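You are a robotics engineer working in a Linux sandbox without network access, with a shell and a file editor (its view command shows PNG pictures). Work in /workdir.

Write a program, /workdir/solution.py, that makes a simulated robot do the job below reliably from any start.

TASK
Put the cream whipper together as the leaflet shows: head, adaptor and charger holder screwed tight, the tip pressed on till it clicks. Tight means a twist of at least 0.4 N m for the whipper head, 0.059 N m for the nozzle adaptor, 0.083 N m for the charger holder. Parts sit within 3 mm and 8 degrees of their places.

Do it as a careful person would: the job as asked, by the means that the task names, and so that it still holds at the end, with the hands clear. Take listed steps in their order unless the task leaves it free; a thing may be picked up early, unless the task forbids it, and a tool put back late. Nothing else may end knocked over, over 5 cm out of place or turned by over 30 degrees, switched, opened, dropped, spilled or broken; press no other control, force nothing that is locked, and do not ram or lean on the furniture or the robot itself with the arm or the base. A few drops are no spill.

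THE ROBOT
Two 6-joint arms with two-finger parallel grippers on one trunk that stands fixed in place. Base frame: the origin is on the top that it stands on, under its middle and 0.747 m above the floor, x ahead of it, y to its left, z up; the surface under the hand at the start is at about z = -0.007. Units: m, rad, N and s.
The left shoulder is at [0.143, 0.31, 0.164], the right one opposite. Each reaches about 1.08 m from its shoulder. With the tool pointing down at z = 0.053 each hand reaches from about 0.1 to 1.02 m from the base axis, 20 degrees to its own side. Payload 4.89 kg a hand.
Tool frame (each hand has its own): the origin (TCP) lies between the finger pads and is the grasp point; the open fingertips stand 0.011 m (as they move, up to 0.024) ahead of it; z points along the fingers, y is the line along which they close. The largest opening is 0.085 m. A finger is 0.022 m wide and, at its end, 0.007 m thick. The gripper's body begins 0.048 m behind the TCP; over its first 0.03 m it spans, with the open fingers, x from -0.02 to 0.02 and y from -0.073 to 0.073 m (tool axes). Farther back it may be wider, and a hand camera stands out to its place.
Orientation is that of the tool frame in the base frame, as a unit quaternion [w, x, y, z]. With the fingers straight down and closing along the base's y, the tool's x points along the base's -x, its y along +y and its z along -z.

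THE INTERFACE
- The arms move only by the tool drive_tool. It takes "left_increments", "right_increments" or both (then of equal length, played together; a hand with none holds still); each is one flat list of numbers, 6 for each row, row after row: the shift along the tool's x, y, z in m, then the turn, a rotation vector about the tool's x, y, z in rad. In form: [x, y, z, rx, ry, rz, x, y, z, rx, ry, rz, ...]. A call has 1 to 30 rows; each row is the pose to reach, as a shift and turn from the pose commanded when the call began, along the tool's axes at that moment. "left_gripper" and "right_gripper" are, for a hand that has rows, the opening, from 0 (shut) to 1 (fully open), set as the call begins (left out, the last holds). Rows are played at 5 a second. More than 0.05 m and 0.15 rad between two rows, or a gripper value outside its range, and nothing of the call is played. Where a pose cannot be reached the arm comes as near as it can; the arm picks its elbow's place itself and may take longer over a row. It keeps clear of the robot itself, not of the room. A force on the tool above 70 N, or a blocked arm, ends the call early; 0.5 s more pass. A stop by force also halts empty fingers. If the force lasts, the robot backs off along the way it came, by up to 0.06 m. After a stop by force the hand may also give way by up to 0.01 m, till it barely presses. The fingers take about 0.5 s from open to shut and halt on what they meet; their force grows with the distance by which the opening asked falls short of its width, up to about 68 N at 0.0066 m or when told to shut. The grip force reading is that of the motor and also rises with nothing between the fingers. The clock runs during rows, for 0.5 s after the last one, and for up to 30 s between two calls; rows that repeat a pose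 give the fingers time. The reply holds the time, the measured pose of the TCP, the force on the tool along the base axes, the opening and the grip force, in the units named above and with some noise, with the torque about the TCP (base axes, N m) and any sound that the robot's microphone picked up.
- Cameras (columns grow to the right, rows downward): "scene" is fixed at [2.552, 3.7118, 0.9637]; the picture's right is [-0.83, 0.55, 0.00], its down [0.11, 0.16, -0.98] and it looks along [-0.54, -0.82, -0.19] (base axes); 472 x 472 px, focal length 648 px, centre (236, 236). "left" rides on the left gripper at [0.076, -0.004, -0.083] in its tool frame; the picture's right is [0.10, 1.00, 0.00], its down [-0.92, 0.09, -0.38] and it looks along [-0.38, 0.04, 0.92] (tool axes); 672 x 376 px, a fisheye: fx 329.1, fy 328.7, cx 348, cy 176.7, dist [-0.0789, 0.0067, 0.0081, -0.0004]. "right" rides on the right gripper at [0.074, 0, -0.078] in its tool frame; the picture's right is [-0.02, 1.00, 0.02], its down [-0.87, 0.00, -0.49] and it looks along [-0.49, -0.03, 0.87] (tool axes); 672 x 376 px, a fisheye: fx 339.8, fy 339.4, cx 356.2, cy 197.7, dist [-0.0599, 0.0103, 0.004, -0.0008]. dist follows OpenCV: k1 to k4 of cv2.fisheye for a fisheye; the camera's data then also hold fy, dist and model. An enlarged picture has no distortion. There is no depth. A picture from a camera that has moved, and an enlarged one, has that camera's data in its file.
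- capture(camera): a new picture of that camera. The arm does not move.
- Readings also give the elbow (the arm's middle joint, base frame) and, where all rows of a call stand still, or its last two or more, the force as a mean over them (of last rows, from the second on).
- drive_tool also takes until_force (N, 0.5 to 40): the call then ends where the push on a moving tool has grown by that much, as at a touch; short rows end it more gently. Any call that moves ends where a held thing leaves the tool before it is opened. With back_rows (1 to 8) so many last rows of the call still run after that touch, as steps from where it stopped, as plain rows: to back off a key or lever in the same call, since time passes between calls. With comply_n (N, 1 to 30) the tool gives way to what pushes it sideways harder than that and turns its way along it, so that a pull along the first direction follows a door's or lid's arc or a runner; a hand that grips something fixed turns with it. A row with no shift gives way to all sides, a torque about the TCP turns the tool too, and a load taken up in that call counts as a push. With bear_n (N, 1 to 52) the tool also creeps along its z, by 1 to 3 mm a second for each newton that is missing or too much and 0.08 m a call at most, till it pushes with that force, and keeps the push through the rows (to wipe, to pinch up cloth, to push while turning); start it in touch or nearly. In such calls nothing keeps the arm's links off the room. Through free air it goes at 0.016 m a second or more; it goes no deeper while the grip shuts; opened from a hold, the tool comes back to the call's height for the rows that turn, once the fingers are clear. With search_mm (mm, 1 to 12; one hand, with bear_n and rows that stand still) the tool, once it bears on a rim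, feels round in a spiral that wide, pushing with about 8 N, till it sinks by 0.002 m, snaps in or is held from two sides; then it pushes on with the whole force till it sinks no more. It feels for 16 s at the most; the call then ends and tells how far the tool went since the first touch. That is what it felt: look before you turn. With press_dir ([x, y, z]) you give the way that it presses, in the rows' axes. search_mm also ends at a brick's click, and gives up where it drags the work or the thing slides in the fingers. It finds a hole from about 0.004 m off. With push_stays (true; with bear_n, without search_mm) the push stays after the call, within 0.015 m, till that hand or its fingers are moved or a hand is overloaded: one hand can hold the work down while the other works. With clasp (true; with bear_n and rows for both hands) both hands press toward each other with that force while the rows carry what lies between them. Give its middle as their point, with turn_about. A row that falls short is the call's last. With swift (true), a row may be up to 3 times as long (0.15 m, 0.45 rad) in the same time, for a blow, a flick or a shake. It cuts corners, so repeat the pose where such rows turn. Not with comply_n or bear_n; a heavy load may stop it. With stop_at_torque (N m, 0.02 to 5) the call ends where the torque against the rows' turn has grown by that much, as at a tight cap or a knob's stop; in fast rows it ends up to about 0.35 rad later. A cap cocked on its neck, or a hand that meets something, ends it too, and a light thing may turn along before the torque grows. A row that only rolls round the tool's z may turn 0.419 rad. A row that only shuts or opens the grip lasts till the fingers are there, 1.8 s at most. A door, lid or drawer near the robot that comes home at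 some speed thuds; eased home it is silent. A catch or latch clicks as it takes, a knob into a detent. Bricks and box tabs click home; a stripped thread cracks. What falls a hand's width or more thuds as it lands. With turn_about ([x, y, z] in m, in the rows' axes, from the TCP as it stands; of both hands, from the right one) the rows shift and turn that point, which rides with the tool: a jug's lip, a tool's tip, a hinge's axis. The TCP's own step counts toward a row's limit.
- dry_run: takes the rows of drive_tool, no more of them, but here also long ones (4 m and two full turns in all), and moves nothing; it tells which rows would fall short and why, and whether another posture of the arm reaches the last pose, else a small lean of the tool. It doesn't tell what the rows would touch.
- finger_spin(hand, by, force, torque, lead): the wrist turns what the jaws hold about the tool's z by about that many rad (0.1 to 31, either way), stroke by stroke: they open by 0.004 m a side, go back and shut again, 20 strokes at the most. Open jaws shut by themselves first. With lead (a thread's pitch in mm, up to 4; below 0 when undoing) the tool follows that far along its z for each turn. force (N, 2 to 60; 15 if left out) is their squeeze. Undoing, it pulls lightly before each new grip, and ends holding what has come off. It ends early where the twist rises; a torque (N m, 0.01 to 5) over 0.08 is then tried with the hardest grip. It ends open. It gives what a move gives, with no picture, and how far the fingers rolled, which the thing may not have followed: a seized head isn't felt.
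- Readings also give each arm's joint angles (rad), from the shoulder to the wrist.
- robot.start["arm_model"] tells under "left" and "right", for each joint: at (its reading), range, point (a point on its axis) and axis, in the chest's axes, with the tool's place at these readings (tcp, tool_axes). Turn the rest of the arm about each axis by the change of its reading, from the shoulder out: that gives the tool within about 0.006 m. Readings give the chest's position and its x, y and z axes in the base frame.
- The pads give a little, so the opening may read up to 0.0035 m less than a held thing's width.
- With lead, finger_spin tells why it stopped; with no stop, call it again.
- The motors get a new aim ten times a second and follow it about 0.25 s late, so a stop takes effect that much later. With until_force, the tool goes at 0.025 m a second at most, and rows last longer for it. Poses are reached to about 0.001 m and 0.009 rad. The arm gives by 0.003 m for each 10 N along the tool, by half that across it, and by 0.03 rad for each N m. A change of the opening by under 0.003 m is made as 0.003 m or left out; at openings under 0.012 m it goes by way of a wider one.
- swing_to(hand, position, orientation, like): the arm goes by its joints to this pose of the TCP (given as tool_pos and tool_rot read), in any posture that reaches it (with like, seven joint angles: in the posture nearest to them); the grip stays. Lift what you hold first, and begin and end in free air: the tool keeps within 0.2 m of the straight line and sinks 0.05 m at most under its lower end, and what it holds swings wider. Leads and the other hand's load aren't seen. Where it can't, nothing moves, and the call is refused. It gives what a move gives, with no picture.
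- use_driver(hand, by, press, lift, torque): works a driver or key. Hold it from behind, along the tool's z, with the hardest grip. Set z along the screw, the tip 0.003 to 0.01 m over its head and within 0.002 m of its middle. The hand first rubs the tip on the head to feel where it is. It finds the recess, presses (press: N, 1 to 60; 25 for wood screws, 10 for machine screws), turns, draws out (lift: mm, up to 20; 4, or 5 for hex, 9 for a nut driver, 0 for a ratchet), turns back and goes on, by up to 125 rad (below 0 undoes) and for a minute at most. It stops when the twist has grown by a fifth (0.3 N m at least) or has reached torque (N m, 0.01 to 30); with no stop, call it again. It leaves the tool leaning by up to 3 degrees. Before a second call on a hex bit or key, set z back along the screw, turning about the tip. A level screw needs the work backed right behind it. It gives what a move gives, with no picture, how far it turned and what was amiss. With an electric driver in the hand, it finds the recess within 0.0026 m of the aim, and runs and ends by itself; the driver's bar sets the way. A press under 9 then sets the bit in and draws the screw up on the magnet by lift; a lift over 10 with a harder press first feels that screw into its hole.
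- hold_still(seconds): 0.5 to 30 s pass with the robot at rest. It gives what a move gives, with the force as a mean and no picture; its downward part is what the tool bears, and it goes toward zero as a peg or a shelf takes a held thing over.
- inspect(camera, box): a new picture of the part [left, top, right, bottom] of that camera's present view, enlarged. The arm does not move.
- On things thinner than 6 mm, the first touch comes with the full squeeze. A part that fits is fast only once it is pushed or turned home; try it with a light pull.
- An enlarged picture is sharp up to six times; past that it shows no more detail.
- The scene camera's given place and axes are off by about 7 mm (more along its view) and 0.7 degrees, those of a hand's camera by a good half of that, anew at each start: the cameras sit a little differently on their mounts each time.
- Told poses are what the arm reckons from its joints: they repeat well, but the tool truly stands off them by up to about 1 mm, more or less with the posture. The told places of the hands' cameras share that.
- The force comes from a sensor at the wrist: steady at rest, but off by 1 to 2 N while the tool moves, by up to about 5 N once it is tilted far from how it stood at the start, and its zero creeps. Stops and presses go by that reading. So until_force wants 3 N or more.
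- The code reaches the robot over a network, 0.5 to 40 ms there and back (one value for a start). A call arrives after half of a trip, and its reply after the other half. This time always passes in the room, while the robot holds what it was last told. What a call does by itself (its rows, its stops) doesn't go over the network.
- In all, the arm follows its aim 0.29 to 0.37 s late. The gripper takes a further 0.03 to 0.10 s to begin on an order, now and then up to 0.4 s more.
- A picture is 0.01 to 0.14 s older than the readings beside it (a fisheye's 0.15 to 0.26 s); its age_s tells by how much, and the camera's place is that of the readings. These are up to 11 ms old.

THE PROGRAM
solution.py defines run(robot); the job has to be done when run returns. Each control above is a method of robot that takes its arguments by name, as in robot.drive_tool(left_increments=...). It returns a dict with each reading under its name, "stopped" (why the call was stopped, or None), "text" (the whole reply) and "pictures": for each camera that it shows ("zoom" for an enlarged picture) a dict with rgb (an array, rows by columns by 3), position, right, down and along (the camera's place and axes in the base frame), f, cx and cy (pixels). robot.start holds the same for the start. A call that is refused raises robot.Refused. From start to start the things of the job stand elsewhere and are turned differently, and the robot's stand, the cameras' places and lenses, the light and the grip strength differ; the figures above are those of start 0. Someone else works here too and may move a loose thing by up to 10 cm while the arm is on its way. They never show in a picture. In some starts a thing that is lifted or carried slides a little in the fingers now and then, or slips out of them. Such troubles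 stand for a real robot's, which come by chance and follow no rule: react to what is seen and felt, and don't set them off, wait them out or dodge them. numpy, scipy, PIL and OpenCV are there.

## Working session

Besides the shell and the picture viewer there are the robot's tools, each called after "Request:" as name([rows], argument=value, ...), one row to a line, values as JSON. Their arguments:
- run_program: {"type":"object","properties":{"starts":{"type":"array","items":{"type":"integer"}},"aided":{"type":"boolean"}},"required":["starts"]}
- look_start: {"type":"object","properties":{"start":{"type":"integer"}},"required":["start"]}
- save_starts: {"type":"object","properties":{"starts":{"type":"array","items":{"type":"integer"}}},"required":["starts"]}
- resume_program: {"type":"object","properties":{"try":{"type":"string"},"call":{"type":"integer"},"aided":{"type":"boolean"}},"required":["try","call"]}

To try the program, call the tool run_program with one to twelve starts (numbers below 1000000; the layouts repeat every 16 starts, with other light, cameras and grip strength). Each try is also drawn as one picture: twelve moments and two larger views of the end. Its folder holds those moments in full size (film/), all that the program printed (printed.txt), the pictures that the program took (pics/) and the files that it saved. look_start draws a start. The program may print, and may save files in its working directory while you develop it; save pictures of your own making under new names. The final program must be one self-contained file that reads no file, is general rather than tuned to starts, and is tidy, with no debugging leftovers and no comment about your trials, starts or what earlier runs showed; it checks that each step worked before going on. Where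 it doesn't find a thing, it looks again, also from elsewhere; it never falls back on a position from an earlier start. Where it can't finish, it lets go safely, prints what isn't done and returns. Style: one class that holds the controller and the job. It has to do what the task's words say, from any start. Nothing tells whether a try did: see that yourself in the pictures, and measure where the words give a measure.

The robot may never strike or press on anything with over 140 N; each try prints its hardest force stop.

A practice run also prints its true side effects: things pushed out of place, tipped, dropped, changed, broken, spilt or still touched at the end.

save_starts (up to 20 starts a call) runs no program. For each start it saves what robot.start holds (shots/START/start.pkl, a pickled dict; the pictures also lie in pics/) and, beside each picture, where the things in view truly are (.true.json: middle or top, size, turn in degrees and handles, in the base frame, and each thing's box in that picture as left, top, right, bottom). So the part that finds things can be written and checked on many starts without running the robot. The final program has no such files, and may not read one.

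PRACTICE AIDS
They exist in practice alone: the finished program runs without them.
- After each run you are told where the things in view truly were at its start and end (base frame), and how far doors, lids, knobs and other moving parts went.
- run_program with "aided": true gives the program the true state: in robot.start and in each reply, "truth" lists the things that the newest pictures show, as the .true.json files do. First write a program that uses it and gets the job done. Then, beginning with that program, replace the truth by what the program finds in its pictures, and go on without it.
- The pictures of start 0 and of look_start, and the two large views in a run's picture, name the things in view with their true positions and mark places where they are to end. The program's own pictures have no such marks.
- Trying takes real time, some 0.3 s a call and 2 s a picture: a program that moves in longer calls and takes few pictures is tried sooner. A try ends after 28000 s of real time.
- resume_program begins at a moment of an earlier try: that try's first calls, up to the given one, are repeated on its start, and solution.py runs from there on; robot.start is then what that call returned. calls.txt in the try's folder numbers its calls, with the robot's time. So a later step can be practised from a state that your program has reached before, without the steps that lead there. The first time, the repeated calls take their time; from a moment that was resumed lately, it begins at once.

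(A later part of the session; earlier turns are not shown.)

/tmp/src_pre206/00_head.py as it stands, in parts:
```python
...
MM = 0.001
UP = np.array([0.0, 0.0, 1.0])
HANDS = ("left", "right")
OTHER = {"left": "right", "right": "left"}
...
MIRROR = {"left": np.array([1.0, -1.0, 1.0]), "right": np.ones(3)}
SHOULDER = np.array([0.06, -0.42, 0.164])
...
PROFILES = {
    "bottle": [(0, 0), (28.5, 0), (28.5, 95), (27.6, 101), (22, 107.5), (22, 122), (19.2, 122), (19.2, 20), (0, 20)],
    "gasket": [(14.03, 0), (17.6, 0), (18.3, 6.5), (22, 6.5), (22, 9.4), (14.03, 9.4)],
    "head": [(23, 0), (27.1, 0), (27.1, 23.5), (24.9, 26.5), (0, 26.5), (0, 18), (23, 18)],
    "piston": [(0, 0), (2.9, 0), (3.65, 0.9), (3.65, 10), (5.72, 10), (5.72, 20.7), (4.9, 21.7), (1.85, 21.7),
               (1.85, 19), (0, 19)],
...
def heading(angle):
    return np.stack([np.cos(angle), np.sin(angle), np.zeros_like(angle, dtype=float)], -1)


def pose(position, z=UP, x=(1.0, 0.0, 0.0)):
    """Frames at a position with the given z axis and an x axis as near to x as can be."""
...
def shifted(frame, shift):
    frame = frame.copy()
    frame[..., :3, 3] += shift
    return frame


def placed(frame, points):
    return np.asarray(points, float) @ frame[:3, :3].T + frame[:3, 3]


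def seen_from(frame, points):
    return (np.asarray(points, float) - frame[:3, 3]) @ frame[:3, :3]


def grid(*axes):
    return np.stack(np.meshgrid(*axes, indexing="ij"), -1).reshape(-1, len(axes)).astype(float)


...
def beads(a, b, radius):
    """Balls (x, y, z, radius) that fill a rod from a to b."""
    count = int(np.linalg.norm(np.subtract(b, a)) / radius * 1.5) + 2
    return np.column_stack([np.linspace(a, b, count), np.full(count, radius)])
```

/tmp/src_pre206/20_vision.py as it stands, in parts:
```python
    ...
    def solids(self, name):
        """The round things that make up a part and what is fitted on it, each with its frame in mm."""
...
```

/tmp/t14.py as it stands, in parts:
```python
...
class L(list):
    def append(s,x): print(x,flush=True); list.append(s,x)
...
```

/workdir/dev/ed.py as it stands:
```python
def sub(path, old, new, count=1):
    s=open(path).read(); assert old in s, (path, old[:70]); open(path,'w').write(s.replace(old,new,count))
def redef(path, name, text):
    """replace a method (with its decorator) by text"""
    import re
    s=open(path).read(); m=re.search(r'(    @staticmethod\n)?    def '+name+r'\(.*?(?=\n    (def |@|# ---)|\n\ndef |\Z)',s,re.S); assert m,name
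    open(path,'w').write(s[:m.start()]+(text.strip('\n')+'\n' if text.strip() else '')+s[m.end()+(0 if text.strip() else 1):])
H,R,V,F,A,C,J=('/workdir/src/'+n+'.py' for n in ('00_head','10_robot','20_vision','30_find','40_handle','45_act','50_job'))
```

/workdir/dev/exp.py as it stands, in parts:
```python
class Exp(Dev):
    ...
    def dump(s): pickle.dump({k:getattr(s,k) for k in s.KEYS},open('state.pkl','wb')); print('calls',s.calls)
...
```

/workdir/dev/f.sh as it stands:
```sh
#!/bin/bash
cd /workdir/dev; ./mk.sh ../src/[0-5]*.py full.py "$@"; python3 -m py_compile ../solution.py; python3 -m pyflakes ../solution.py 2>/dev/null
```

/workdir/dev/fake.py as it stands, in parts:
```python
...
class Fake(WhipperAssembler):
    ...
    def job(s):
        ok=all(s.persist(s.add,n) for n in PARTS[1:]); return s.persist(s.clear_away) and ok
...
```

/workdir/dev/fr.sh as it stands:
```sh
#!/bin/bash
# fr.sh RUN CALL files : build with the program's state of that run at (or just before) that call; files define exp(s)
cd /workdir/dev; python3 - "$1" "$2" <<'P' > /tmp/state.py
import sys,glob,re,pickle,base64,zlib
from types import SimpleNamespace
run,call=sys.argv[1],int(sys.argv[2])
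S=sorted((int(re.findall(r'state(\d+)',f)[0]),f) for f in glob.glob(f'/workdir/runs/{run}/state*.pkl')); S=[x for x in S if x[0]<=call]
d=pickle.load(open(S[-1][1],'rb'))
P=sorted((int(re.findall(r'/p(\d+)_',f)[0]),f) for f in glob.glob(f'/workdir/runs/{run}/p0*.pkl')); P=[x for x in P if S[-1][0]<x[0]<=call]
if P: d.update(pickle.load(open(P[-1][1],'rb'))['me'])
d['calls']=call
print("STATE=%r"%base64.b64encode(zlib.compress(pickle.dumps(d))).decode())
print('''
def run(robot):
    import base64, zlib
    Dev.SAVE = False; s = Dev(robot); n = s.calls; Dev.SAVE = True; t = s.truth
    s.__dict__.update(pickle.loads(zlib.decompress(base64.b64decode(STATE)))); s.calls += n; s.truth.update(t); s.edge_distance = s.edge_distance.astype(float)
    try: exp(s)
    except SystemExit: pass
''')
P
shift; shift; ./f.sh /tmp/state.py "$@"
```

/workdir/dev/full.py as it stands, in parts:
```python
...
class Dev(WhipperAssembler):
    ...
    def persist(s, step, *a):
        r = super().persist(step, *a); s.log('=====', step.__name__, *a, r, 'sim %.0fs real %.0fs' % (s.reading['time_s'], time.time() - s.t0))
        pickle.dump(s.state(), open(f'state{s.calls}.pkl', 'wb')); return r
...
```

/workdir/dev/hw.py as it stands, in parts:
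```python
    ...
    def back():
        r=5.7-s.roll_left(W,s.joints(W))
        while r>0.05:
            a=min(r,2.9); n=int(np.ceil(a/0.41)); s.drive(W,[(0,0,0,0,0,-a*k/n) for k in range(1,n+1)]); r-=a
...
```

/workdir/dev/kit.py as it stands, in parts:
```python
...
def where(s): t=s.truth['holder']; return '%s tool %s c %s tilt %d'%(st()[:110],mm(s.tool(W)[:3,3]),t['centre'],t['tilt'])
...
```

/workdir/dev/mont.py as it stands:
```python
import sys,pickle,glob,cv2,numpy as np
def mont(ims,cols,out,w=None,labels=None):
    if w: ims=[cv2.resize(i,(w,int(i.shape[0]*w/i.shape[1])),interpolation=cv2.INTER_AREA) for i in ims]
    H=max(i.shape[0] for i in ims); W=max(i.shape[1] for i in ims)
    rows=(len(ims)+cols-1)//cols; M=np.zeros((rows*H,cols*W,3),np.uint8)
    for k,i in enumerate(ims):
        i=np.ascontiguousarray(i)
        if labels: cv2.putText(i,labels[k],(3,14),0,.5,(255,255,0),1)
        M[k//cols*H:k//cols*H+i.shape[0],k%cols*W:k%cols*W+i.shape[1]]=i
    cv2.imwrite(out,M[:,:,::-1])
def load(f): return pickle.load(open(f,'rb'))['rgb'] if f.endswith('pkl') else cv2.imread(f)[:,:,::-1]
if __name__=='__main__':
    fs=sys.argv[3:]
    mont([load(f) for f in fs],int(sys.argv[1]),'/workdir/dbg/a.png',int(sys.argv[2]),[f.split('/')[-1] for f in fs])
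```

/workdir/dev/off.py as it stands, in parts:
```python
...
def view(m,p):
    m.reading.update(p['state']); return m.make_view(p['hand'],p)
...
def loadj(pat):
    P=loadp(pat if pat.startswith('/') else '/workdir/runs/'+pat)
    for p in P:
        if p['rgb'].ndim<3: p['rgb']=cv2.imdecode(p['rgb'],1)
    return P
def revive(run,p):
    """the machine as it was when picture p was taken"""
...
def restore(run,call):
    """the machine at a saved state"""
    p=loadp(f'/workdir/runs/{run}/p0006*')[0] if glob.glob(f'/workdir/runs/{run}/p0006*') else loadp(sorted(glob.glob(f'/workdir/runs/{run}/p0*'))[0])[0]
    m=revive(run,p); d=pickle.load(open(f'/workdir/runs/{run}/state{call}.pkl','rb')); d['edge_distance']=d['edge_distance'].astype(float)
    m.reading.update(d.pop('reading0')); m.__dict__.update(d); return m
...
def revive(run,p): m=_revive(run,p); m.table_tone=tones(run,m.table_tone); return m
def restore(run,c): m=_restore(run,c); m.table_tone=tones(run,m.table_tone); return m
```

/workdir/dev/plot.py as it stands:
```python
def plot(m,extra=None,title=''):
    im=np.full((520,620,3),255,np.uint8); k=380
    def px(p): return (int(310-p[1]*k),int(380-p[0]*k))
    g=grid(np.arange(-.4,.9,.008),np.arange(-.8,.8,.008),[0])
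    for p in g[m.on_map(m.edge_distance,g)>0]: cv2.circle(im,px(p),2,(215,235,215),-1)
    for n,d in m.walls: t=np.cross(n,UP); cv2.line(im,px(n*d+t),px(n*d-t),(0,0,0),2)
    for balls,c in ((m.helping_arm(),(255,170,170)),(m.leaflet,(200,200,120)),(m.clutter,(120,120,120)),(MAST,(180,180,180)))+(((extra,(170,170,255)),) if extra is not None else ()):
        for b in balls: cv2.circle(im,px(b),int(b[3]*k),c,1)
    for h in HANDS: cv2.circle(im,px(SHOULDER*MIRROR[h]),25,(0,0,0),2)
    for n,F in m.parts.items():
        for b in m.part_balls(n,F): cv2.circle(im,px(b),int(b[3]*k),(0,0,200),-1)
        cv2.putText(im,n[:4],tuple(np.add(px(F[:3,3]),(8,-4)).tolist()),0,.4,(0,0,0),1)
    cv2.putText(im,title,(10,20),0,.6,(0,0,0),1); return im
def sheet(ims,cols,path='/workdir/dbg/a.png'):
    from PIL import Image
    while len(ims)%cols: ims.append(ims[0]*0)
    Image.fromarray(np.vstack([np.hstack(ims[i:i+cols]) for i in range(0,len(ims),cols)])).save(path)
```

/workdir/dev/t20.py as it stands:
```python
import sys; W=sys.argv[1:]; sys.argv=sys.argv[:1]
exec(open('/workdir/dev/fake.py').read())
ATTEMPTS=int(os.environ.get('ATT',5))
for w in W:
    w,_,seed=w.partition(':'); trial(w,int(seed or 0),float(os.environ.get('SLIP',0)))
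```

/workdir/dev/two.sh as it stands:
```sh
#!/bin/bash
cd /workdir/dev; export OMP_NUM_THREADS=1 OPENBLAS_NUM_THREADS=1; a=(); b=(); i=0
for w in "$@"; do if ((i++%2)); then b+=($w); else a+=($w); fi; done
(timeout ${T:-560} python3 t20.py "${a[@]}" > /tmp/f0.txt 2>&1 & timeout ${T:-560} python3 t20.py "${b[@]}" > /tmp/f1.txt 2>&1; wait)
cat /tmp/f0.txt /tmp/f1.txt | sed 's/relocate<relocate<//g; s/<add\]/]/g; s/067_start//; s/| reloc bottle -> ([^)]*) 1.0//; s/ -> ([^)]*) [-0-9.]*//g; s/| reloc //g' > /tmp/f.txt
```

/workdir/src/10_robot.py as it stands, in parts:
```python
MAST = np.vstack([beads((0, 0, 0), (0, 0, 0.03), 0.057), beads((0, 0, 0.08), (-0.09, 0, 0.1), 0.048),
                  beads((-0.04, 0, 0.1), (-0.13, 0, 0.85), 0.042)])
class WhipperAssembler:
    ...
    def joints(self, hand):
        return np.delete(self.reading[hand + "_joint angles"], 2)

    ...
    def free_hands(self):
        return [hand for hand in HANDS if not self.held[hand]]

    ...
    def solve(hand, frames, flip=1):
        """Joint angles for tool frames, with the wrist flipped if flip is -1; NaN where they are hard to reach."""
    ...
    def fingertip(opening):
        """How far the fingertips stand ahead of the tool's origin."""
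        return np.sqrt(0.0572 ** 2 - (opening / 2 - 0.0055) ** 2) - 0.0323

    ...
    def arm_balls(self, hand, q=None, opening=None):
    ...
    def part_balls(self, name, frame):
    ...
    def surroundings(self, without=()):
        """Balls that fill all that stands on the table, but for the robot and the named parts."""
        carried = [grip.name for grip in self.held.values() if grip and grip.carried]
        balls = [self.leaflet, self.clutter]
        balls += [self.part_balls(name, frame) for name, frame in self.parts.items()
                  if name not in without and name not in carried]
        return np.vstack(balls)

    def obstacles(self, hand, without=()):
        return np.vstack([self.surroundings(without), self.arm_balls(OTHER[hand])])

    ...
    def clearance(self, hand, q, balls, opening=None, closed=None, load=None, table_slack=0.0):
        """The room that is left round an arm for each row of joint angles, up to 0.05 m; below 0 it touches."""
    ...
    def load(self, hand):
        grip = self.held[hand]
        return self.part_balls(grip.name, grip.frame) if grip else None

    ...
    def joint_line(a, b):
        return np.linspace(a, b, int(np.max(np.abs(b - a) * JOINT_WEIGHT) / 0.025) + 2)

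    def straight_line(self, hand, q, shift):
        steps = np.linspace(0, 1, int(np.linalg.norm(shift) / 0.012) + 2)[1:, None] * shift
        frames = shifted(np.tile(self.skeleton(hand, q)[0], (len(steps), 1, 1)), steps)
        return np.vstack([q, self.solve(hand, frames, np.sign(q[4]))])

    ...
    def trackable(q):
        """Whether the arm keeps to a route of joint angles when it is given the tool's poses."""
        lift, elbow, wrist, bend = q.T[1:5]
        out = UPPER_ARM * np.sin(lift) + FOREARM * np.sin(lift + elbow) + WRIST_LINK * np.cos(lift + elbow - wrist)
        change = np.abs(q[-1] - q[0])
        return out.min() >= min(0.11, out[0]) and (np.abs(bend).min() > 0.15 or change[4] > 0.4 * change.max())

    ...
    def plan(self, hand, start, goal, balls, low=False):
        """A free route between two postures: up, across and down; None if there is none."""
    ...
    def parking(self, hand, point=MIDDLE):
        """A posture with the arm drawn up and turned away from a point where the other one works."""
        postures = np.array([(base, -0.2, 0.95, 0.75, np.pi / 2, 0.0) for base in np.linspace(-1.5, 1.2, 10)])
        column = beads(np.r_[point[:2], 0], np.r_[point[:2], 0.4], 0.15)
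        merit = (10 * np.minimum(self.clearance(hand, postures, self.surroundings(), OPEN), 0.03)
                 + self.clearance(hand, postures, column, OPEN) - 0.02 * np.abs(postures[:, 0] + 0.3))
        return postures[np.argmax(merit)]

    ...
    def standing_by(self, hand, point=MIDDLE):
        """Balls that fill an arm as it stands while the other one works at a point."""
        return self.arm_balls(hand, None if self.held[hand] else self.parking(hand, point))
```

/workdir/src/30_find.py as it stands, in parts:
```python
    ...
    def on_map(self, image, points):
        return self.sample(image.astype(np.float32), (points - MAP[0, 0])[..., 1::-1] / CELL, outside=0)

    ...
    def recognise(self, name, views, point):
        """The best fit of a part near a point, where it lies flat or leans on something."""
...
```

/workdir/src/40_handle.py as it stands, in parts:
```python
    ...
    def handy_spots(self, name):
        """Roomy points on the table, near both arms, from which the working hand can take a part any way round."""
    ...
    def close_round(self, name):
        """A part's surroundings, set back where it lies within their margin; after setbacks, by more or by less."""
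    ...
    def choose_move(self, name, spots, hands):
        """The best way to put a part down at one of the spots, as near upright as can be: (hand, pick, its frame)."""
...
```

View /workdir/dbg/a.png

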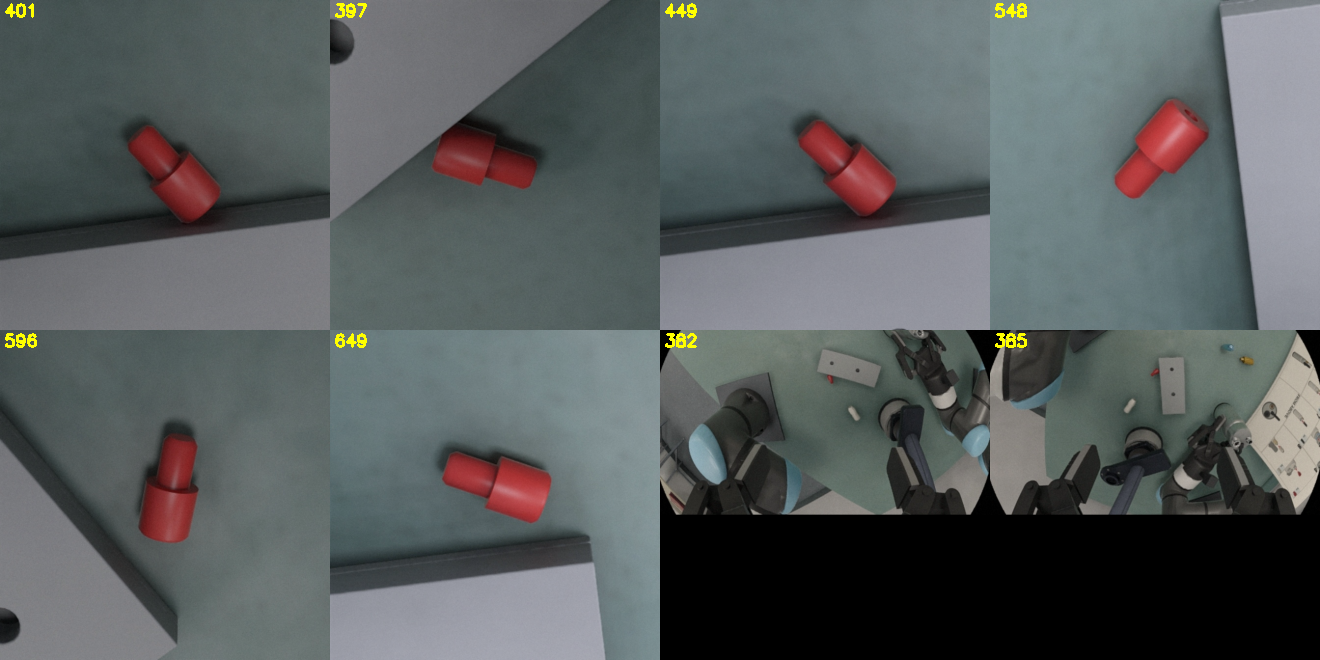

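```bash
cd /workdir; cat src/20_vision.py
```

```text
    # ------------------------------------------------------------------ pictures

    def make_view(self, hand, picture):
        """A picture with its true camera pose and its colours relative to the table's."""
        tool = pose(picture["position"], picture["along"], picture["right"]) @ np.linalg.inv(self.told_mount[hand])
        rgb = picture["rgb"][..., :3].astype(np.float32)
        wide = "dist" in picture
        smooth = cv2.GaussianBlur(rgb, (0, 0), 0.7 if wide else 1.1)
        mix = np.array([[1, 0, 1 / 3], [-1, -1, 1 / 3], [0, 1, 1 / 3]], np.float32)
        view = SimpleNamespace(hand=hand, wide=wide, lens=picture, tool=tool, camera=tool @ self.mount[hand],
                               opening=self.width(hand), colour=smooth @ mix * np.float32([1.2, 1.2, 1]),
                               tone=np.log(smooth + 12) @ mix, size=np.array(rgb.shape[1::-1]))
        if (hand, wide) in self.table_tone:
            self.balance(view)
        if wide:
            view.clear = ~self.robot_cover(view)
        return view

    def balance(self, view):
        """Takes the table's tone out of a view; wide and enlarged pictures each have their own cast."""
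        view.tone -= self.table_tone[view.hand, view.wide]
        tone = view.tone[::6, ::6].reshape(-1, 3)
        bare = tone[np.all(np.abs(tone) < [0.06, 0.06, 0.6], 1)]
        if len(bare) > 0.15 * len(tone):
            view.tone -= np.median(bare, 0)

    def look(self, hand):
        return self.make_view(hand, self.call("capture", camera=hand)["pictures"][hand])

    def zoom(self, hand, point, radius):
        """An enlarged picture of a ball round the point."""
        camera = self.tool(hand) @ self.mount[hand]
        middle = self.project(SimpleNamespace(camera=camera, lens=self.lens[hand]), point)
        half = max(self.lens[hand]["f"] * radius / np.linalg.norm(point - camera[:3, 3]), 45)
        middle = np.clip(middle, 20, PICTURE - 20)
        box = np.clip([middle - half, middle + half], 0, PICTURE).astype(int).ravel().tolist()
        return self.make_view(hand, self.call("inspect", camera=hand, box=box)["pictures"]["zoom"])

    @staticmethod
    def project(view, points):
        lens, local = view.lens, seen_from(view.camera, points)
        if "dist" in lens:
            across = np.hypot(local[..., 0], local[..., 1]) + 1e-12
            angle = np.minimum(np.arctan2(across, local[..., 2]), 1.6)
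            gain = angle * np.polyval([*lens["dist"][::-1], 1], angle ** 2) / across
        else:
            gain = 1 / np.maximum(local[..., 2], 1e-3)
        focal = [lens["f"], lens.get("fy", lens["f"])]
        return local[..., :2] * gain[..., None] * focal + [lens["cx"] - 0.5, lens["cy"] - 0.5]

    @staticmethod
    def sample(image, pixels, outside=None):
        """The image's values at an array of pixel positions."""
        flat = pixels.reshape(-1, 2).astype(np.float32)
        sheet = np.resize(flat, (len(flat) // 1024 + 1, 1024, 2))
        border = cv2.BORDER_REPLICATE if outside is None else cv2.BORDER_CONSTANT
        values = cv2.remap(image, sheet, None, cv2.INTER_LINEAR, borderMode=border, borderValue=(outside or 0,) * 4)
        return values.reshape((-1,) + image.shape[2:])[:len(flat)].reshape(pixels.shape[:-1] + image.shape[2:])

    @staticmethod
    def likeness(name, tone):
        """From 0 to 1, how well a tone suits a part."""
        red, blue, light = np.moveaxis(tone, -1, 0)
        margins = {
            "gasket": lambda: [(blue - 0.2) / 0.15, (blue + 0.8 * red - 0.03) / 0.1, (-red - 0.06) / 0.1],
            "piston": lambda: [(red - 0.33) / 0.2, (red + blue - 0.12) / 0.2],
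            "adaptor": lambda: [(-blue - 0.25) / 0.25, (-blue - red - 0.05) / 0.2],
            "charger": lambda: [(blue - red - 0.17) / 0.16, (-red - 0.08) / 0.1, (0.08 - 0.8 * red - blue) / 0.1],
            "holder": lambda: [(-light - 0.35) / 0.3, (red + 0.02) / 0.08, (0.3 - np.hypot(red - 0.1, blue)) / 0.1],
            "tip": lambda: [(red - 0.055) / 0.06, (light + 0.1) / 0.25, (0.25 - np.hypot(red - 0.1, blue)) / 0.1],
            "lever": lambda: [(-light - 0.5) / 0.3, (0.3 - np.hypot(red - 0.1, blue)) / 0.1],
        }
        return np.clip(0.5 + np.min(margins[name](), 0), 0, 1) if name in margins else None

    def behind_fingers(self, view, points):
        eye, ends = self.mount[view.hand][:3, 3], seen_from(view.tool, points)
        boxes = self.hand_boxes(view.hand, view.opening)[:9] + np.array([[-1], [1]]) * 0.4 * MM
        reach = (boxes[:, :, None] - eye) / (ends - eye + 1e-12)
        enter, leave = reach.min(1).max(2), reach.max(1).min(2)
        return np.any((enter < leave) & (enter < 1), 0)

    # ------------------------------------------------------------------ outlines and their fit

    @staticmethod
    def section(profile):
        """A profile's inside as a picture with five pixels to the mm."""
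        image = np.zeros((700, 200), np.uint8)
        cv2.fillPoly(image, [np.round((np.array(profile) + [0, 2]) * 5).astype(np.int32)], 1)
        return cv2.erode(image, np.ones((3, 3))).astype(bool)

    @staticmethod
    def contour(profile, eye, spacing):
        """Rows of point, tangent, outward direction and rim flag for the edges of a round thing."""
        corner = np.array(profile, float)
        side = np.roll(corner, -1, 0) - corner
        normal = unit(side)[:, ::-1] * [1, -1]
        distance, bearing = np.hypot(eye[0], eye[1]) + 1e-9, np.arctan2(eye[1], eye[0])
        rows = []
        for i, (radius, height) in enumerate(corner):
            before, after = normal[i - 1], normal[i]
            if radius > 0:
                angle = np.linspace(0, 2 * np.pi, max(int(2 * np.pi * radius / spacing), 12), endpoint=False)
                faces = [n[0] * (distance * np.cos(angle) - radius) + n[1] * (eye[2] - height) for n in (before, after)]
                convex = before[0] * after[1] > before[1] * after[0]
                rim = (faces[0] * faces[1] < 0) & convex
                crease = (np.minimum(*faces) > 0) & (before @ after < 0.8) & convex
                way, mean = heading(angle + bearing), before + after
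                rows.append(np.column_stack([way * radius + UP * height, np.cross(UP, way),
                                             way * mean[0] + UP * mean[1], rim])[rim | crease])
            cosine = (after[0] * radius + after[1] * (height - eye[2])) / (after[0] * distance + 1e-12)
            if after[0] > 0 and abs(cosine) < 1:
                count = max(int(np.linalg.norm(side[i]) / spacing), 1)
                line = corner[i] + (np.arange(count)[:, None] + 0.5) / count * side[i]
                for sign in (-1, 1):
                    plane = np.array([heading(bearing + sign * np.arccos(cosine)), UP])
                    rest = np.r_[unit(side[i]) @ plane, after @ plane, 1]
                    rows.append(np.column_stack([line @ plane, np.tile(rest, (count, 1))]))
        return np.vstack(rows)

    def solids(self, name):
        """The round things that make up a part and what is fitted on it, each with its frame in mm."""
        found = [(name, np.eye(4))]
        if name == "head":
            found += [(port, motion((x, 0, 0))) for port, x in PORTS.items()]
            found += [("lever", pose(a, b - a)) for a, b in zip(LEVER, LEVER[1:])]
        for part, (base, *_) in SEATS.items():
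            if base == name and part in self.fitted:
                found.append((part, motion(seen_from(self.fitted[name], self.fitted[part][:3, 3]) / MM / self.scale)))
        return found

    def outline(self, solids, view, frame):
        """The edges of solids that a view can see: points, tangents, outward directions, and whose rim each is."""
        inverse = np.linalg.inv(frame)
        eye = placed(inverse, view.camera[:3, 3])
        rows, owners = [], []
        for name, local in solids:
            spacing = 0.6 + max(radius for radius, _ in PROFILES[name]) / 16
            edge = self.contour(PROFILES[name], seen_from(local, eye), spacing)
            if name == "lever":
                edge = edge[edge[:, 5] > 0.9]
            if name == "bottle" and eye[2] - 122 > 0.6 * np.hypot(*eye[:2]):
                edge = edge[(edge[:, 2] > 120) | (np.arange(len(edge)) % 3 == 0)]
            turn = local[:3, :3].T
            rows.append(np.hstack([placed(local, edge[:, :3]), edge[:, 3:6] @ turn, edge[:, 6:9] @ turn]))
            owners.append(np.where(edge[:, 9] > 0, name, ""))
        rows, owners = np.vstack(rows), np.concatenate(owners)
        rays = rows[:, None, :3] + np.geomspace(0.8, 90, 44)[:, None] * unit(eye - rows[:, None, :3])
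        points = placed(frame, rows[:, :3])
        hidden = self.behind_fingers(view, points)
        for name, local in solids:
            x, y, z = np.moveaxis(seen_from(local, rays), -1, 0)
            cell = np.clip(z * 5 + 10.5, 0, 699).astype(int), np.minimum(np.hypot(x, y) * 5 + 0.5, 199).astype(int)
            hidden |= self.sections[name][cell].any(1)
        turn = frame[:3, :3].T
        return points[~hidden], rows[~hidden, 3:6] @ turn, rows[~hidden, 6:9] @ turn, owners[~hidden]

    def edge_candidates(self, view, pixels, normals, owners, reach):
        """Along each normal, the offsets and strengths of the three best edges."""
        offsets = np.arange(-reach - 4, reach + 5)
        line = pixels[:, None] + offsets[:, None] * normals[:, None]
        along = normals[:, None, ::-1] * [1, -1]
        strips = [self.sample(view.colour, line + along * k) for k in (-2, 0, 2)]
        slope = np.linalg.norm(np.gradient(np.mean(strips, 0), axis=1), axis=2)
        askew = np.linalg.norm(strips[2] - strips[0], axis=2) / 4
        strength = np.maximum(slope - 1.2 * askew - 0.4, 0)
        strength = (strength / (strength + 2.5))[:, 4:-4]
        for name in set(owners):
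            mine = owners == name
            like = self.likeness(name, self.sample(view.tone, line[mine]))
            if like is not None:
                strength[mine] *= 0.3 + 0.7 * like[:, :-8] * (1 - like[:, 8:])
        low, middle, high = slope[:, 3:-5], slope[:, 4:-4], slope[:, 5:-3]
        strength[(middle < low) | (middle <= high)] = 0
        exact = offsets[4:-4] + np.clip((high - low) / np.maximum(4 * middle - 2 * low - 2 * high, 1e-6), -0.5, 0.5)
        best = np.argsort(-strength, axis=1)[:, :3]
        return np.take_along_axis(exact, best, 1), np.take_along_axis(strength, best, 1)

    @staticmethod
    def consensus(slopes, offsets, strengths, state, tolerance, draws):
        """The change of a pose's parameters that brings most outline points onto edges, and how well each lies."""
        count, size = slopes.shape
        changes = np.zeros((1, size))

        def agreement(trials):
            miss = offsets - (trials @ slopes.T)[..., None]
            return strengths / (1 + (miss / tolerance) ** 2 / 2) ** 2

        def score(trials):
            return agreement(trials).max(2).mean(1) - 0.004 * np.sum((state + trials) ** 2, 1)

        def least_squares(weights, rows, targets):
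            weighted = (rows * weights[..., None]).transpose(0, 2, 1)
            right = weighted @ targets[..., None] - tolerance ** 2 * state[:, None]
            return np.linalg.solve(weighted @ rows + tolerance ** 2 * np.eye(size), right)[..., 0]

        if draws:
            chance = strengths.ravel().astype(float) ** 3 + 1e-9
            drawn = np.random.default_rng(0).choice(3 * count, (draws, max(size - 1, 2)), p=chance / chance.sum())
            trials = least_squares(np.ones(drawn.shape), slopes[drawn // 3], offsets.ravel()[drawn])
            changes = np.vstack([changes, trials[np.argsort(-score(trials))[:24]]])
        for _ in range(8):
            match = agreement(changes)
            changes = least_squares(match.max(2), slopes[None], offsets[np.arange(count), match.argmax(2)])
        best = changes[np.argmax(score(changes))]
        return best, agreement(best[None]).max(2)[0]

    def fit(self, views, outline, frame, pivot, spread):
        """Moves a frame until the outline lies on the views' edges.

        The spread tells how unsure the frame is: three shifts and three turns along the pivot's
        axes, then its scale. Gives the frame, how much of the outline was found (0 to 1), and how
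        much of that lies all round rather than on one side.
        """
        basis = np.diag(spread)[np.asarray(spread) > 0]
        state = np.zeros(len(basis))

        def moved(values):
            change = values @ basis
            return pivot @ motion(change[:3], change[3:6]) @ np.diag([1 + change[6]] * 3 + [1]) @ np.linalg.inv(pivot)

        for sigmas, draws in ((2.5, 700), (1.0, 400), (0.3, 200), (0, 0)):
            here = moved(state)
            nudges = [moved(state + 0.01 * axis) @ np.linalg.inv(here) for axis in np.eye(len(basis))]
            lines = []
            for view in views:
                points, tangents, outwards, owners = outline(view, here @ frame)
                pixels = self.project(view, points)
                normals = unit(self.project(view, points + 0.01 * tangents) - pixels + 1e-12)[:, ::-1] * [1, -1]
                outwards = self.project(view, points + 0.01 * outwards) - pixels
                normals *= np.sign(np.sum(outwards * normals, 1))[:, None]
                slopes = np.column_stack([np.sum((self.project(view, placed(nudge, points)) - pixels) * normals, 1)
                                          for nudge in nudges]) * 100
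                inside = np.all((pixels > 3) & (pixels < view.size - 4), 1)
                if inside.sum() >= 8:
                    lines.append((view, pixels[inside], normals[inside], owners[inside], slopes[inside]))
            if not lines:
                return frame, 0.0, 0.0
            slopes = np.vstack([line[4] for line in lines])
            reach = int(np.clip(sigmas * np.percentile(np.linalg.norm(slopes, axis=1), 70), 4, 110))
            offsets, strengths = map(np.vstack, zip(*(self.edge_candidates(*line[:4], reach) for line in lines)))
            change, found = self.consensus(slopes, offsets, strengths, state, max(1.5, reach / 14), draws)
            state += change
        one_sided = np.linalg.norm(found @ np.vstack([line[2] @ line[0].camera[:3, :2].T for line in lines]))
        return moved(state) @ frame, found.mean(), found.mean() - 0.8 * one_sided / len(found)

    def fit_part(self, views, name, frame, pivot, spread, squash=1.0):
        outline = functools.partial(self.outline, self.solids(name))
        sized = frame @ np.diag([*(np.array([1, squash, 1]) * MM * self.scale), 1])
        sized, quality, all_round = self.fit(views, outline, sized, pivot, spread)
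        return SimpleNamespace(frame=pose(sized[:3, 3], sized[:3, 2], sized[:3, 0]), quality=quality,
                               all_round=all_round, scale=np.linalg.norm(sized[:3, 2]) / MM)

    def pad_outline(self, view, frame):
        """The edges of the finger pads, in the form that outline gives; the frame is the tool's, in mm."""
        inner, tip = view.opening / 2 / MM + 0.15, self.fingertip(view.opening) / MM
        outer, seam, base = inner + 6.6, inner + 1.58, tip - 37.5
        edges = [((11, outer, base + 2), (11, outer, tip - 5), (0, 1, 0), ""),
                 ((11, seam, base + 2), (11, seam, tip - 5), (0, 1, 0), ""),
                 ((11, seam, base), (11, outer, base), (0, 0, -1), ""),
                 ((-6, inner, tip), (6, inner, tip), (0, -1, 1), "lever"),
                 ((-11, inner, base + 2), (-11, inner, tip - 5), (-1, -1, 0), "lever"),
                 ((-11, inner + 0.3, base), (-11, inner + 2, base), (-1, 0, -1), "")]
        rows, owners = [], []
        for (start, end, outward, owner), sign in itertools.product(edges, (-1, 1)):
            start, end, outward = np.array([start, end, outward]) * [1, sign, 1]
            for point in np.linspace(start, end, 14):
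                rows.append([placed(frame, point), frame[:3, :3] @ unit(end - start), frame[:3, :3] @ outward])
                owners.append(owner)
        return (*np.array(rows).transpose(1, 0, 2), np.array(owners))

    def fit_mount(self, views):
        """Where a camera truly sits on its hand, from pictures of the finger pads."""
        tool, fits = views[0].tool, []
        for shift in grid([-6, 6], [0], [-15, -5, 5, 15]):
            sized = tool @ np.diag([MM, MM, MM, 1]) @ motion(shift)
            for spread in ([4 * MM] * 3 + [0.008] * 3 + [0], [1 * MM] * 3 + [0.006] * 3 + [0]):
                sized, quality, _ = self.fit(views, self.pad_outline, sized, tool, spread)
            fits.append((quality, sized))
        quality, sized = max(fits, key=lambda fit: fit[0])
        if quality < 0.45 - self.variety:
            raise RuntimeError("the finger pads can't be made out")
        return np.linalg.inv(pose(sized[:3, 3], sized[:3, 2], sized[:3, 0])) @ views[0].camera
```

```bash
cd /workdir/dev; cat > a2.py <<'E'
exec(open('ed.py').read())
redef(A,'choose_drag','''
    def crest(self, name, bias):
        """Of the highest points of a part, the one nearest to their middle plus a bias."""
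        ring, skin = heading(np.arange(36) * np.pi / 18), []
        for solid, local in self.solids(name):
            section = np.linspace(PROFILES[solid][:-1], PROFILES[solid][1:], 9).reshape(-1, 1, 2)
            skin.append(placed(local, section[..., :1] * ring + section[..., 1:] * UP).reshape(-1, 3))
        skin = placed(self.parts[name], np.vstack(skin) * MM * self.scale)
        top = skin[skin[:, 2] > skin[:, 2].max() - 0.4 * MM]
        return top[np.argmin(np.linalg.norm(top - top.mean(0) - bias, axis=1))]

    def way_out(self, name):
        """The shift that best frees a part, in two pieces: one by which it slides and one by which it rolls."""
        own, feet = self.part_balls(name, self.parts[name]), [SHOULDER * MIRROR[hand] * [1, 1, 0] for hand in HANDS]
        others = np.vstack([self.close_round(name), MAST] + [beads(foot, foot + UP * 0.1, 0.12) for foot in feet])
        ways, side = heading(np.arange(24) * np.pi / 12) * 0.04, np.cross(self.parts[name][:3, 2], UP)
        slides, rolls = ways - np.outer(ways @ side, side), np.outer(np.clip(ways @ side, -0.014, 0.014), side)
        gaps = np.array([[(cdist(own[:, :3] + shift * part, others[:, :3]) - own[:, 3:] - others[:, 3]).min()
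                          for part in (0.2, 0.5, 1, 2)] for shift in slides + rolls])
        merit = gaps.sum(1) + 10 * np.minimum(gaps, 0).sum(1) + self.random.normal(size=24) * 0.02 * self.variety
        merit += 4 * np.minimum(self.on_map(self.edge_distance, own[0, :3] + 3 * ways), 0.05)
        return slides[np.argmax(merit)], rolls[np.argmax(merit)]

    def choose_drag(self, name):
        """The best way to draw a part into the open with the fingertips on its top: (hand, tool frame, shift).

        Only level fingertips can roll it; from under their edge it would shoot back.
        """
        slide, roll = self.way_out(name)
        lean, bearing, turn = grid([0, 0.35, 0.7, 1.0], np.arange(12) * np.pi / 6, np.arange(12) * np.pi / 6)[132:].T
        tools = pose(self.crest(name, 0.04 * slide), heading(bearing) * np.tan(lean)[:, None] - UP, heading(turn))
        slope, shifts = tools[:, 2, :2], slide + np.outer(lean == 0, roll)
        corners = np.column_stack([-np.sign(slope) * (np.abs(slope) > 0.1) * [0.011, 0.007],
                                   np.full(len(tools), self.fingertip(0.0))])
        tools = shifted(tools, -np.einsum("nij,nj->ni", tools[:, :3, :3], corners))
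        merit = 100 * np.minimum(np.linalg.norm(shifts, axis=1), 0.014) - np.abs(slope) @ [1, 2]
        best, chosen = -np.inf, None
        for hand in self.free_hands():
            balls = np.vstack([self.close_round(name), self.standing_by(OTHER[hand], self.parts[name][:3, 3])])
            room = np.min([self.room(hand, shifted(tools, offset), balls, 0.0)
                           for offset in (0, shifts / 2, shifts, UP * 0.03, shifts + UP * 0.03)], 0)
            score = np.where(room > 0, merit + 100 * np.minimum(room, 0.005), -np.inf)
            score += self.random.normal(size=len(tools)) * 0.5 * self.variety
            if score.max() > best:
                best, chosen = score.max(), (hand, tools[np.argmax(score)], shifts[np.argmax(score)])
        return chosen
''')
E
python3 a2.py; cat > d1.py <<'E'
def exp(s):
    s.persist(s.add, 'piston')
E
./fr.sh 089_start192 401 d1.py; cat > a1.py <<'E'
exec(open('off.py').read())
m=restore('089_start192',596)
for c in (401,449,548):
    fs=[f for f in sorted(glob.glob('/workdir/runs/089_start192/p0*')) if int(f.split('/p')[-1][:4])<=c][-2:]
    P=[loadj(f)[0] for f in fs]; k=revive('089_start192',P[-1]); V=[view(k,p) for p in P]; f=k.recognise('piston',V,np.array([.116,.173,k.table])); m.parts['piston']=f.frame; m.variety=.06
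    d=m.choose_drag('piston'); print(c,bool(m.choose_move('piston',m.handy_spots('piston'),HANDS)),d and (d[0],d[1][:3,2],d[1][:3,1],d[2]),seen_from(f.frame,m.crest('piston',0)))
E
python3 a1.py
```

```text
401 False ('left', array([-0.3429,  0.    , -0.9394]), array([ 0.,  1., -0.]), array([-0.0348, -0.0075,  0.    ])) [0.0058 0.     0.0155]
449 False ('right', array([-0.3429,  0.    , -0.9394]), array([ 0., -1., -0.]), array([-0.0333, -0.0091,  0.    ])) [0.0058 0.     0.0155]
548 False ('left', array([-0.1714,  0.297 , -0.9394]), array([0.866, 0.5  , 0.   ]), array([-0.0352, -0.013 ,  0.    ])) [ 0.0058 -0.      0.0155]
```

Request:
resume_program(try="089_start192", call=401)

```text
start 192: the program ran to its end; ended at 990 s after 99 calls; force stops 0; side effects: whipper bottle is still touched; picture: runs/092_start192/film.png
truly, at the start (base frame, m): whipper bottle middle [0.237, 0.254, 0.055], turned 110.0 degrees; head gasket middle [0.381, 0.367, -0.002], turned 44.0 degrees; valve piston middle [0.094, 0.23, 0.004], turned -58.0 degrees; gas charger middle [0.301, 0.168, 0.024], turned -29.0 degrees; whipper head middle [0.528, 0.337, 0.013], turned 60.0 degrees; nozzle adaptor middle [0.35, 0.117, 0.003], turned -27.0 degrees; charger holder middle [0.402, 0.275, 0.006], turned -10.0 degrees; piping tip middle [0.024, 0.121, 0.001], turned -152.0 degrees; leaflet middle [0.508, -0.038, 0.13], turned -145.0 degrees; grey drying board middle [0.143, 0.122, 0.001], turned -111.0 degrees
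truly, at the end (base frame, m): whipper bottle middle [0.242, 0.0, 0.055], turned 38.0 degrees; valve piston middle [0.258, -0.005, 0.144], turned 40.0 degrees; gas charger middle [0.301, 0.168, 0.024], turned -29.0 degrees; whipper head middle [0.239, -0.011, 0.124], turned 164.0 degrees; nozzle adaptor middle [0.35, 0.117, 0.003], turned -27.0 degrees; charger holder middle [0.402, 0.275, 0.006], turned -10.0 degrees; piping tip middle [0.024, 0.121, 0.001], turned -152.0 degrees; grey drying board middle [0.143, 0.122, 0.001], turned -111.0 degrees; leaflet middle [0.508, -0.038, 0.13], turned -145.0 degrees
```

```bash
cd /workdir; grep "DRAG\|TAKE\|examine\|until_force': 20\|SETBACK\|heard\|HOME" runs/092_start192/log.txt | cut -c1-200; cd dev; export OMP_NUM_THREADS=1 OPENBLAS_NUM_THREADS=1; (timeout 540 python3 lf.py 0 128 > /tmp/f0.txt 2>&1 & timeout 540 python3 lf.py 1 128 > /tmp/f1.txt 2>&1; wait); cat /tmp/f0.txt /tmp/f1.txt | wc -l; cat /tmp/f0.txt /tmp/f1.txt | sort -k2,2 -s | grep -v ") [GE][0-9]*$" | grep -v ") D[0-9]*(lean [0-9]* away [1-9][0-9])$"
```

```text
#427 examine piston (116.1 169.8 -6.7) x25 [0.1, 0.11, 0.35, 0.35, 0.13, 0.35]  
#430 DRAG left piston at (118.1 169.7 -1.0) axis [0.98 0.21 0.  ] by (-34.8 -7.4 0.0) z [-0.3   0.17 -0.94] y [0.5  0.87 0.  ]
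#438    . L {'until_force': 20} [] (87.1 162.3 30.5) F [3.1, 1.1, 7.4] M [-0.07, -0.08, 0.03] w 0.0
#446 examine piston (99.0 165.6 -6.7) x31 [0.06, 0.08, 0.42, 0.2, 0.2, 0.47]  
#465 TAKE left piston lean 15 to axis 105
#500 HOME piston (-0.3) 
128
73 adaptor off 3 extra 0 top to wall 54 up 0.0 (530 -190) - - - - - - - D12(lean 40 away 22)
113 bottle off -5 extra 0 top to wall 60 up 0.0 (502 -229) D34(lean 0 away -5)
93 holder off 13 extra 0 top to wall 23 up 0.0 (303 160) G-1 G-1 G-2 G-2 G-1 G-1 G3
22 piston off 1 extra 0 top to wall 81 up 0.0 (604 -229) D6(lean 57 away 4)
86 piston off 6 extra 0 top to wall 104 up 0.0 (457 -59) D-1(lean 0 away 21) D-1(lean 0 away 21) D-1(lean 0 away 21) E-4 D-1(lean 0 away 22) E-4 D-1(lean 0 away 22) E-4 E-7 E-4 E-4 D-0(lean 0 away 22)
```

```bash
cd /workdir/dev; grep -h "^r77\|^r104" /tmp/rand089.txt | cut -c1-900; ATT=16 T=560 ./two.sh r77 r104 089_start206 089_start192; cut -c1-900 /tmp/f.txt
```

```text
r77 0 FAILED 323 calls 293s | site left (170 -175) 19s [-2.2*1] | reloc bottle -> (170 -175) 1.0 | reloc head -> (485 -385) 1.0 | !! the right arm found no free way [go<take<bring<add] x3 | !! the piston is nowhere to be seen [locate<start_afresh] | !! the right arm found no free way [go<take<bring<add]
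r104 0 FAILED 118 calls 404s | site right (293 -115) 15s [-7.6*1 -2.0*1] | reloc bottle -> (293 -115) 1.0 | !! the right arm found no free way [go<steady<bring<add] x2 | !! the left arm found no free way [go<take<bring<add] | site right (292 -107) 36s [-8.4*1 -1.6*1] | !! the left arm found no free way [go<take<bring<add] x2
r77 0 OK 664 calls 377s | site left (170 -175) 14s [-2.2*1]  head | !! the right arm found no free way [go<take<bring] x3 | !! the piston is nowhere to be seen [locate<start_afresh] | !! the right arm found no free way [go<take<bring] x3 | site left (170 -175) 3s [-0.1*1] | !! the right arm found no free way [go<take<bring] adaptor
089_start206 0 OK 409 calls 36s | site left (230 94) 24s [-inf*1 -9.2*2 -2.2*1]  tip
```

```bash
cd /workdir/dev; cat > a3.py <<'E'
import sys; W=sys.argv[1]; sys.argv=sys.argv[:1]
exec(open('fake.py').read())
class Stop(BaseException): pass
class G(Fake):
    def go(s,h,goal,low=False):
        t=time.time()
        try: super().go(h,goal,low)
        except RuntimeError:
            q=s.solve(h,goal)[0] if np.ndim(goal)==2 else goal
            print(h,'from',s.joints(h).round(2),'to',q.round(2),'other',s.joints(OTHER[h]).round(2),'room',s.clearance(h,[s.joints(h),q],s.obstacles(h)),'%.0fs'%(time.time()-t),'<'.join(f.name for f in traceback.extract_stack()[::-1][:4]))
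            print('without other arm', s.plan(h,s.joints(h),q,s.surroundings()) is not None)
            pickle.dump([plot(s,np.vstack([s.arm_balls(h,q),s.arm_balls(OTHER[h])]),W+' goal'),plot(s,s.arm_balls(h),'start')],open(f'/tmp/{W}.pkl','wb'))
            pickle.dump((h,q,{k:v for k,v in s.__dict__.items() if k!='robot'}),open(f'/tmp/{W}s.pkl','wb')); raise Stop
try: G(W).job()
except Stop: pass
E
export OMP_NUM_THREADS=1 OPENBLAS_NUM_THREADS=1; (timeout 500 python3 a3.py r77 & timeout 500 python3 a3.py r104; wait); cat > a1.py <<'E'
exec(open('off.py').read()); exec(open('plot.py').read())
sheet(pickle.load(open('/tmp/r77.pkl','rb'))+pickle.load(open('/tmp/r104.pkl','rb')),2)
E
python3 a1.py
```

```text
right from [ 0.63 -0.64  2.36  1.71  1.57 -2.52] to [-0.69 -0.41  2.6   2.12  1.32  1.28] other [ 0.94  0.49  2.33  1.25 -1.05 -0.  ] room [0.0273 0.01  ] 17s go<take<bring<add
without other arm False
right from [ 0.6  -0.2   0.95  0.75  1.57  0.  ] to [ 1.13  0.37  2.77  1.57 -2.34 -0.  ] other [ 0.93  0.22  1.66  1.88  1.57 -2.74] room [0.05   0.0083] 9s go<steady<bring<add
without other arm True
```

View /workdir/dbg/a.png

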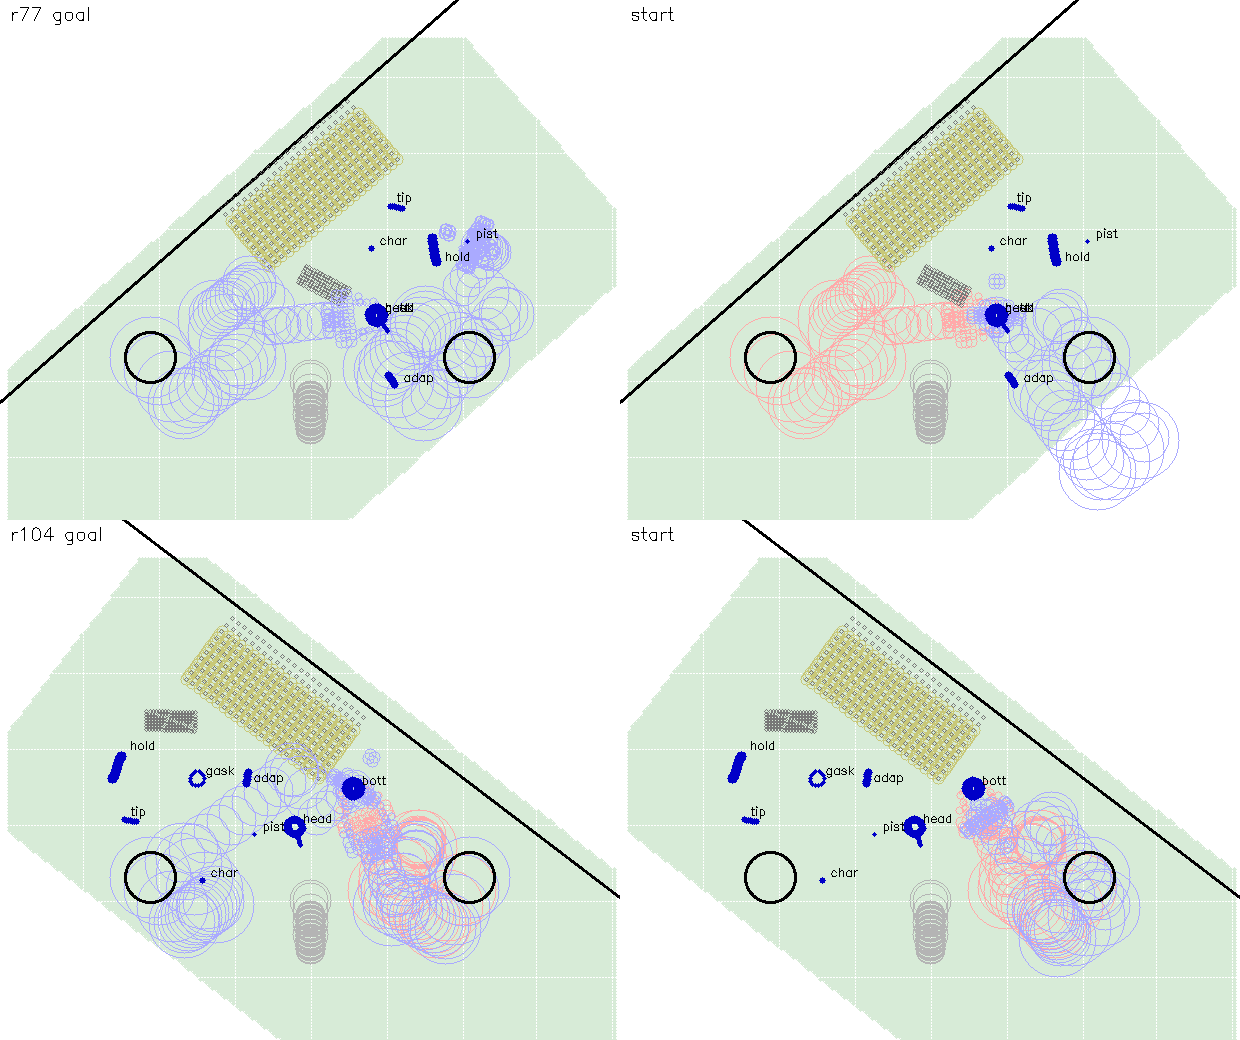

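```bash
cd /workdir/dev; cat > a1.py <<'E'
import sys; sys.argv=sys.argv[:1]
exec(open('fake.py').read())
for W in ('r77','r104'):
    h,q,d=pickle.load(open(f'/tmp/{W}s.pkl','rb')); m=Fake(W); m.__dict__.update(d)
    if W=='r104': h='left'; q=m.parking(h)
    a=m.joints(h); B=m.obstacles(h); print(W,h,a.round(2),q.round(2),m.clearance(h,[a,q],B))
    L=m.joint_line(a,q); print(' direct',m.trackable(L),(m.clearance(h,L[::4],B)*1e3).round())
    print(' no balls',(m.clearance(h,L[::4],np.zeros((0,4)))*1e3).round())
    for e in (a,q):
        L=m.straight_line(h,e,UP*.34); print(' up',(m.clearance(h,L,B)*1e3).round())
    print(' to park',m.plan(h,a,m.parking(h),B) is not None,' park to goal',m.plan(h,m.parking(h),q,B) is not None, m.parking(h))
E
python3 a1.py; sed -n 160,182p ../src/10_robot.py
```

```text
r77 right [ 0.63 -0.64  2.36  1.71  1.57 -2.52] [-0.69 -0.41  2.6   2.12  1.32  1.28] [0.0273 0.01  ]
 direct True [ 27.  18.  14.  25.  33.  20.   9.  -0.  -8. -12. -12.  -9.  -2.   7.]
 no balls [50. 50. 50. 50. 50. 50. 50. 50. 50. 50. 50. 50. 50. 50.]
 up [27. 39. 50. 50. 50. 50. 50. 50. 50. 50. 50. 50. 50. 50. 50. 50. 50. 50. 50. 50. 50. 50. 50. 50. 50. 50. 50. 50. 50. 50.]
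 up [10. 10. 10. 10. 10. 10. 10. 10. 10. 10. 10. 10. 10. 10. 10. 10. 10. 10. 10. 10. 10. 10. 10. 10. 10. 10. 10. 10. 10. 10.]
 to park False  park to goal True [-0.9    -0.2     0.95    0.75    1.5708  0.    ]
r104 left [ 0.93  0.22  1.66  1.88  1.57 -2.74] [-0.6  -0.2   0.95  0.75  1.57  0.  ] [0.0454 0.0332]
 direct True [45. 39. 26. 25. 20. 14.  9.  6.  4.  3.  5.  8. 12. 17. 23. 30.]
 no balls [50. 50. 50. 50. 50. 50. 50. 50. 50. 50. 50. 50. 50. 50. 50. 50.]
 up [ 45.  45.  45.  45.  45.  45.  45.  42.  36.  32.  27.  22.  19.  17.  16.  12.   2.  -7. -15. -21. -25. -25. -26. -26. -27. -25. -25. -25. -25. -25.]
 up [   33.    33.    33.    33.    33.    33.    33.    33. -1000. -1000. -1000. -1000. -1000. -1000. -1000. -1000. -1000. -1000. -1000. -1000. -1000. -1000. -1000. -1000.
 -1000. -1000. -1000. -1000. -1000. -1000.]
 to park False  park to goal True [-0.6    -0.2     0.95    0.75    1.5708  0.    ]
        z = np.sin(q[:, 4:5]) * leaning(pitch + np.pi) + np.cos(q[:, 4:5]) * side
        x = -link * np.cos(q[:, 5:]) - np.cross(z, link) * np.sin(q[:, 5:])
        links = [(shoulder - 0.13 * UP, shoulder, 0.1),
                 (shoulder + 0.04 * side, shoulder + 0.15 * side, 0.088),
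                 (shoulder + 0.15 * side, elbow + 0.15 * side, 0.076),
                 (elbow + 0.02 * side, elbow + 0.16 * side, 0.095),
                 (elbow + 0.007 * side, wrist + 0.007 * side, 0.058),
                 (wrist - 0.005 * side, wrist + 0.08 * side, 0.064),
                 (knuckle - 0.022 * link, centre, 0.042),
                 (centre - 0.022 * z, centre + 0.12 * z, 0.042)]
        mirror = MIRROR[hand]
        frames = pose((centre + HAND_LENGTH * z) * mirror, z * mirror, x * mirror)
        return frames, [(a * mirror, b * mirror, radius) for a, b, radius in links]

    @staticmethod
    def solve(hand, frames, flip=1):
        """Joint angles for tool frames, with the wrist flipped if flip is -1; NaN where they are hard to reach."""
        frames = np.reshape(frames, (-1, 4, 4))
        x, z, position = (frames[:, :3, column] * MIRROR[hand] for column in (0, 2, 3))
        centre = position - HAND_LENGTH * z - SHOULDER
        radius = np.hypot(centre[:, 0], centre[:, 1])
        with np.errstate(invalid="ignore"):
            base = np.arctan2(centre[:, 1], centre[:, 0]) - np.arcsin(WRIST_SIDE / radius)
```

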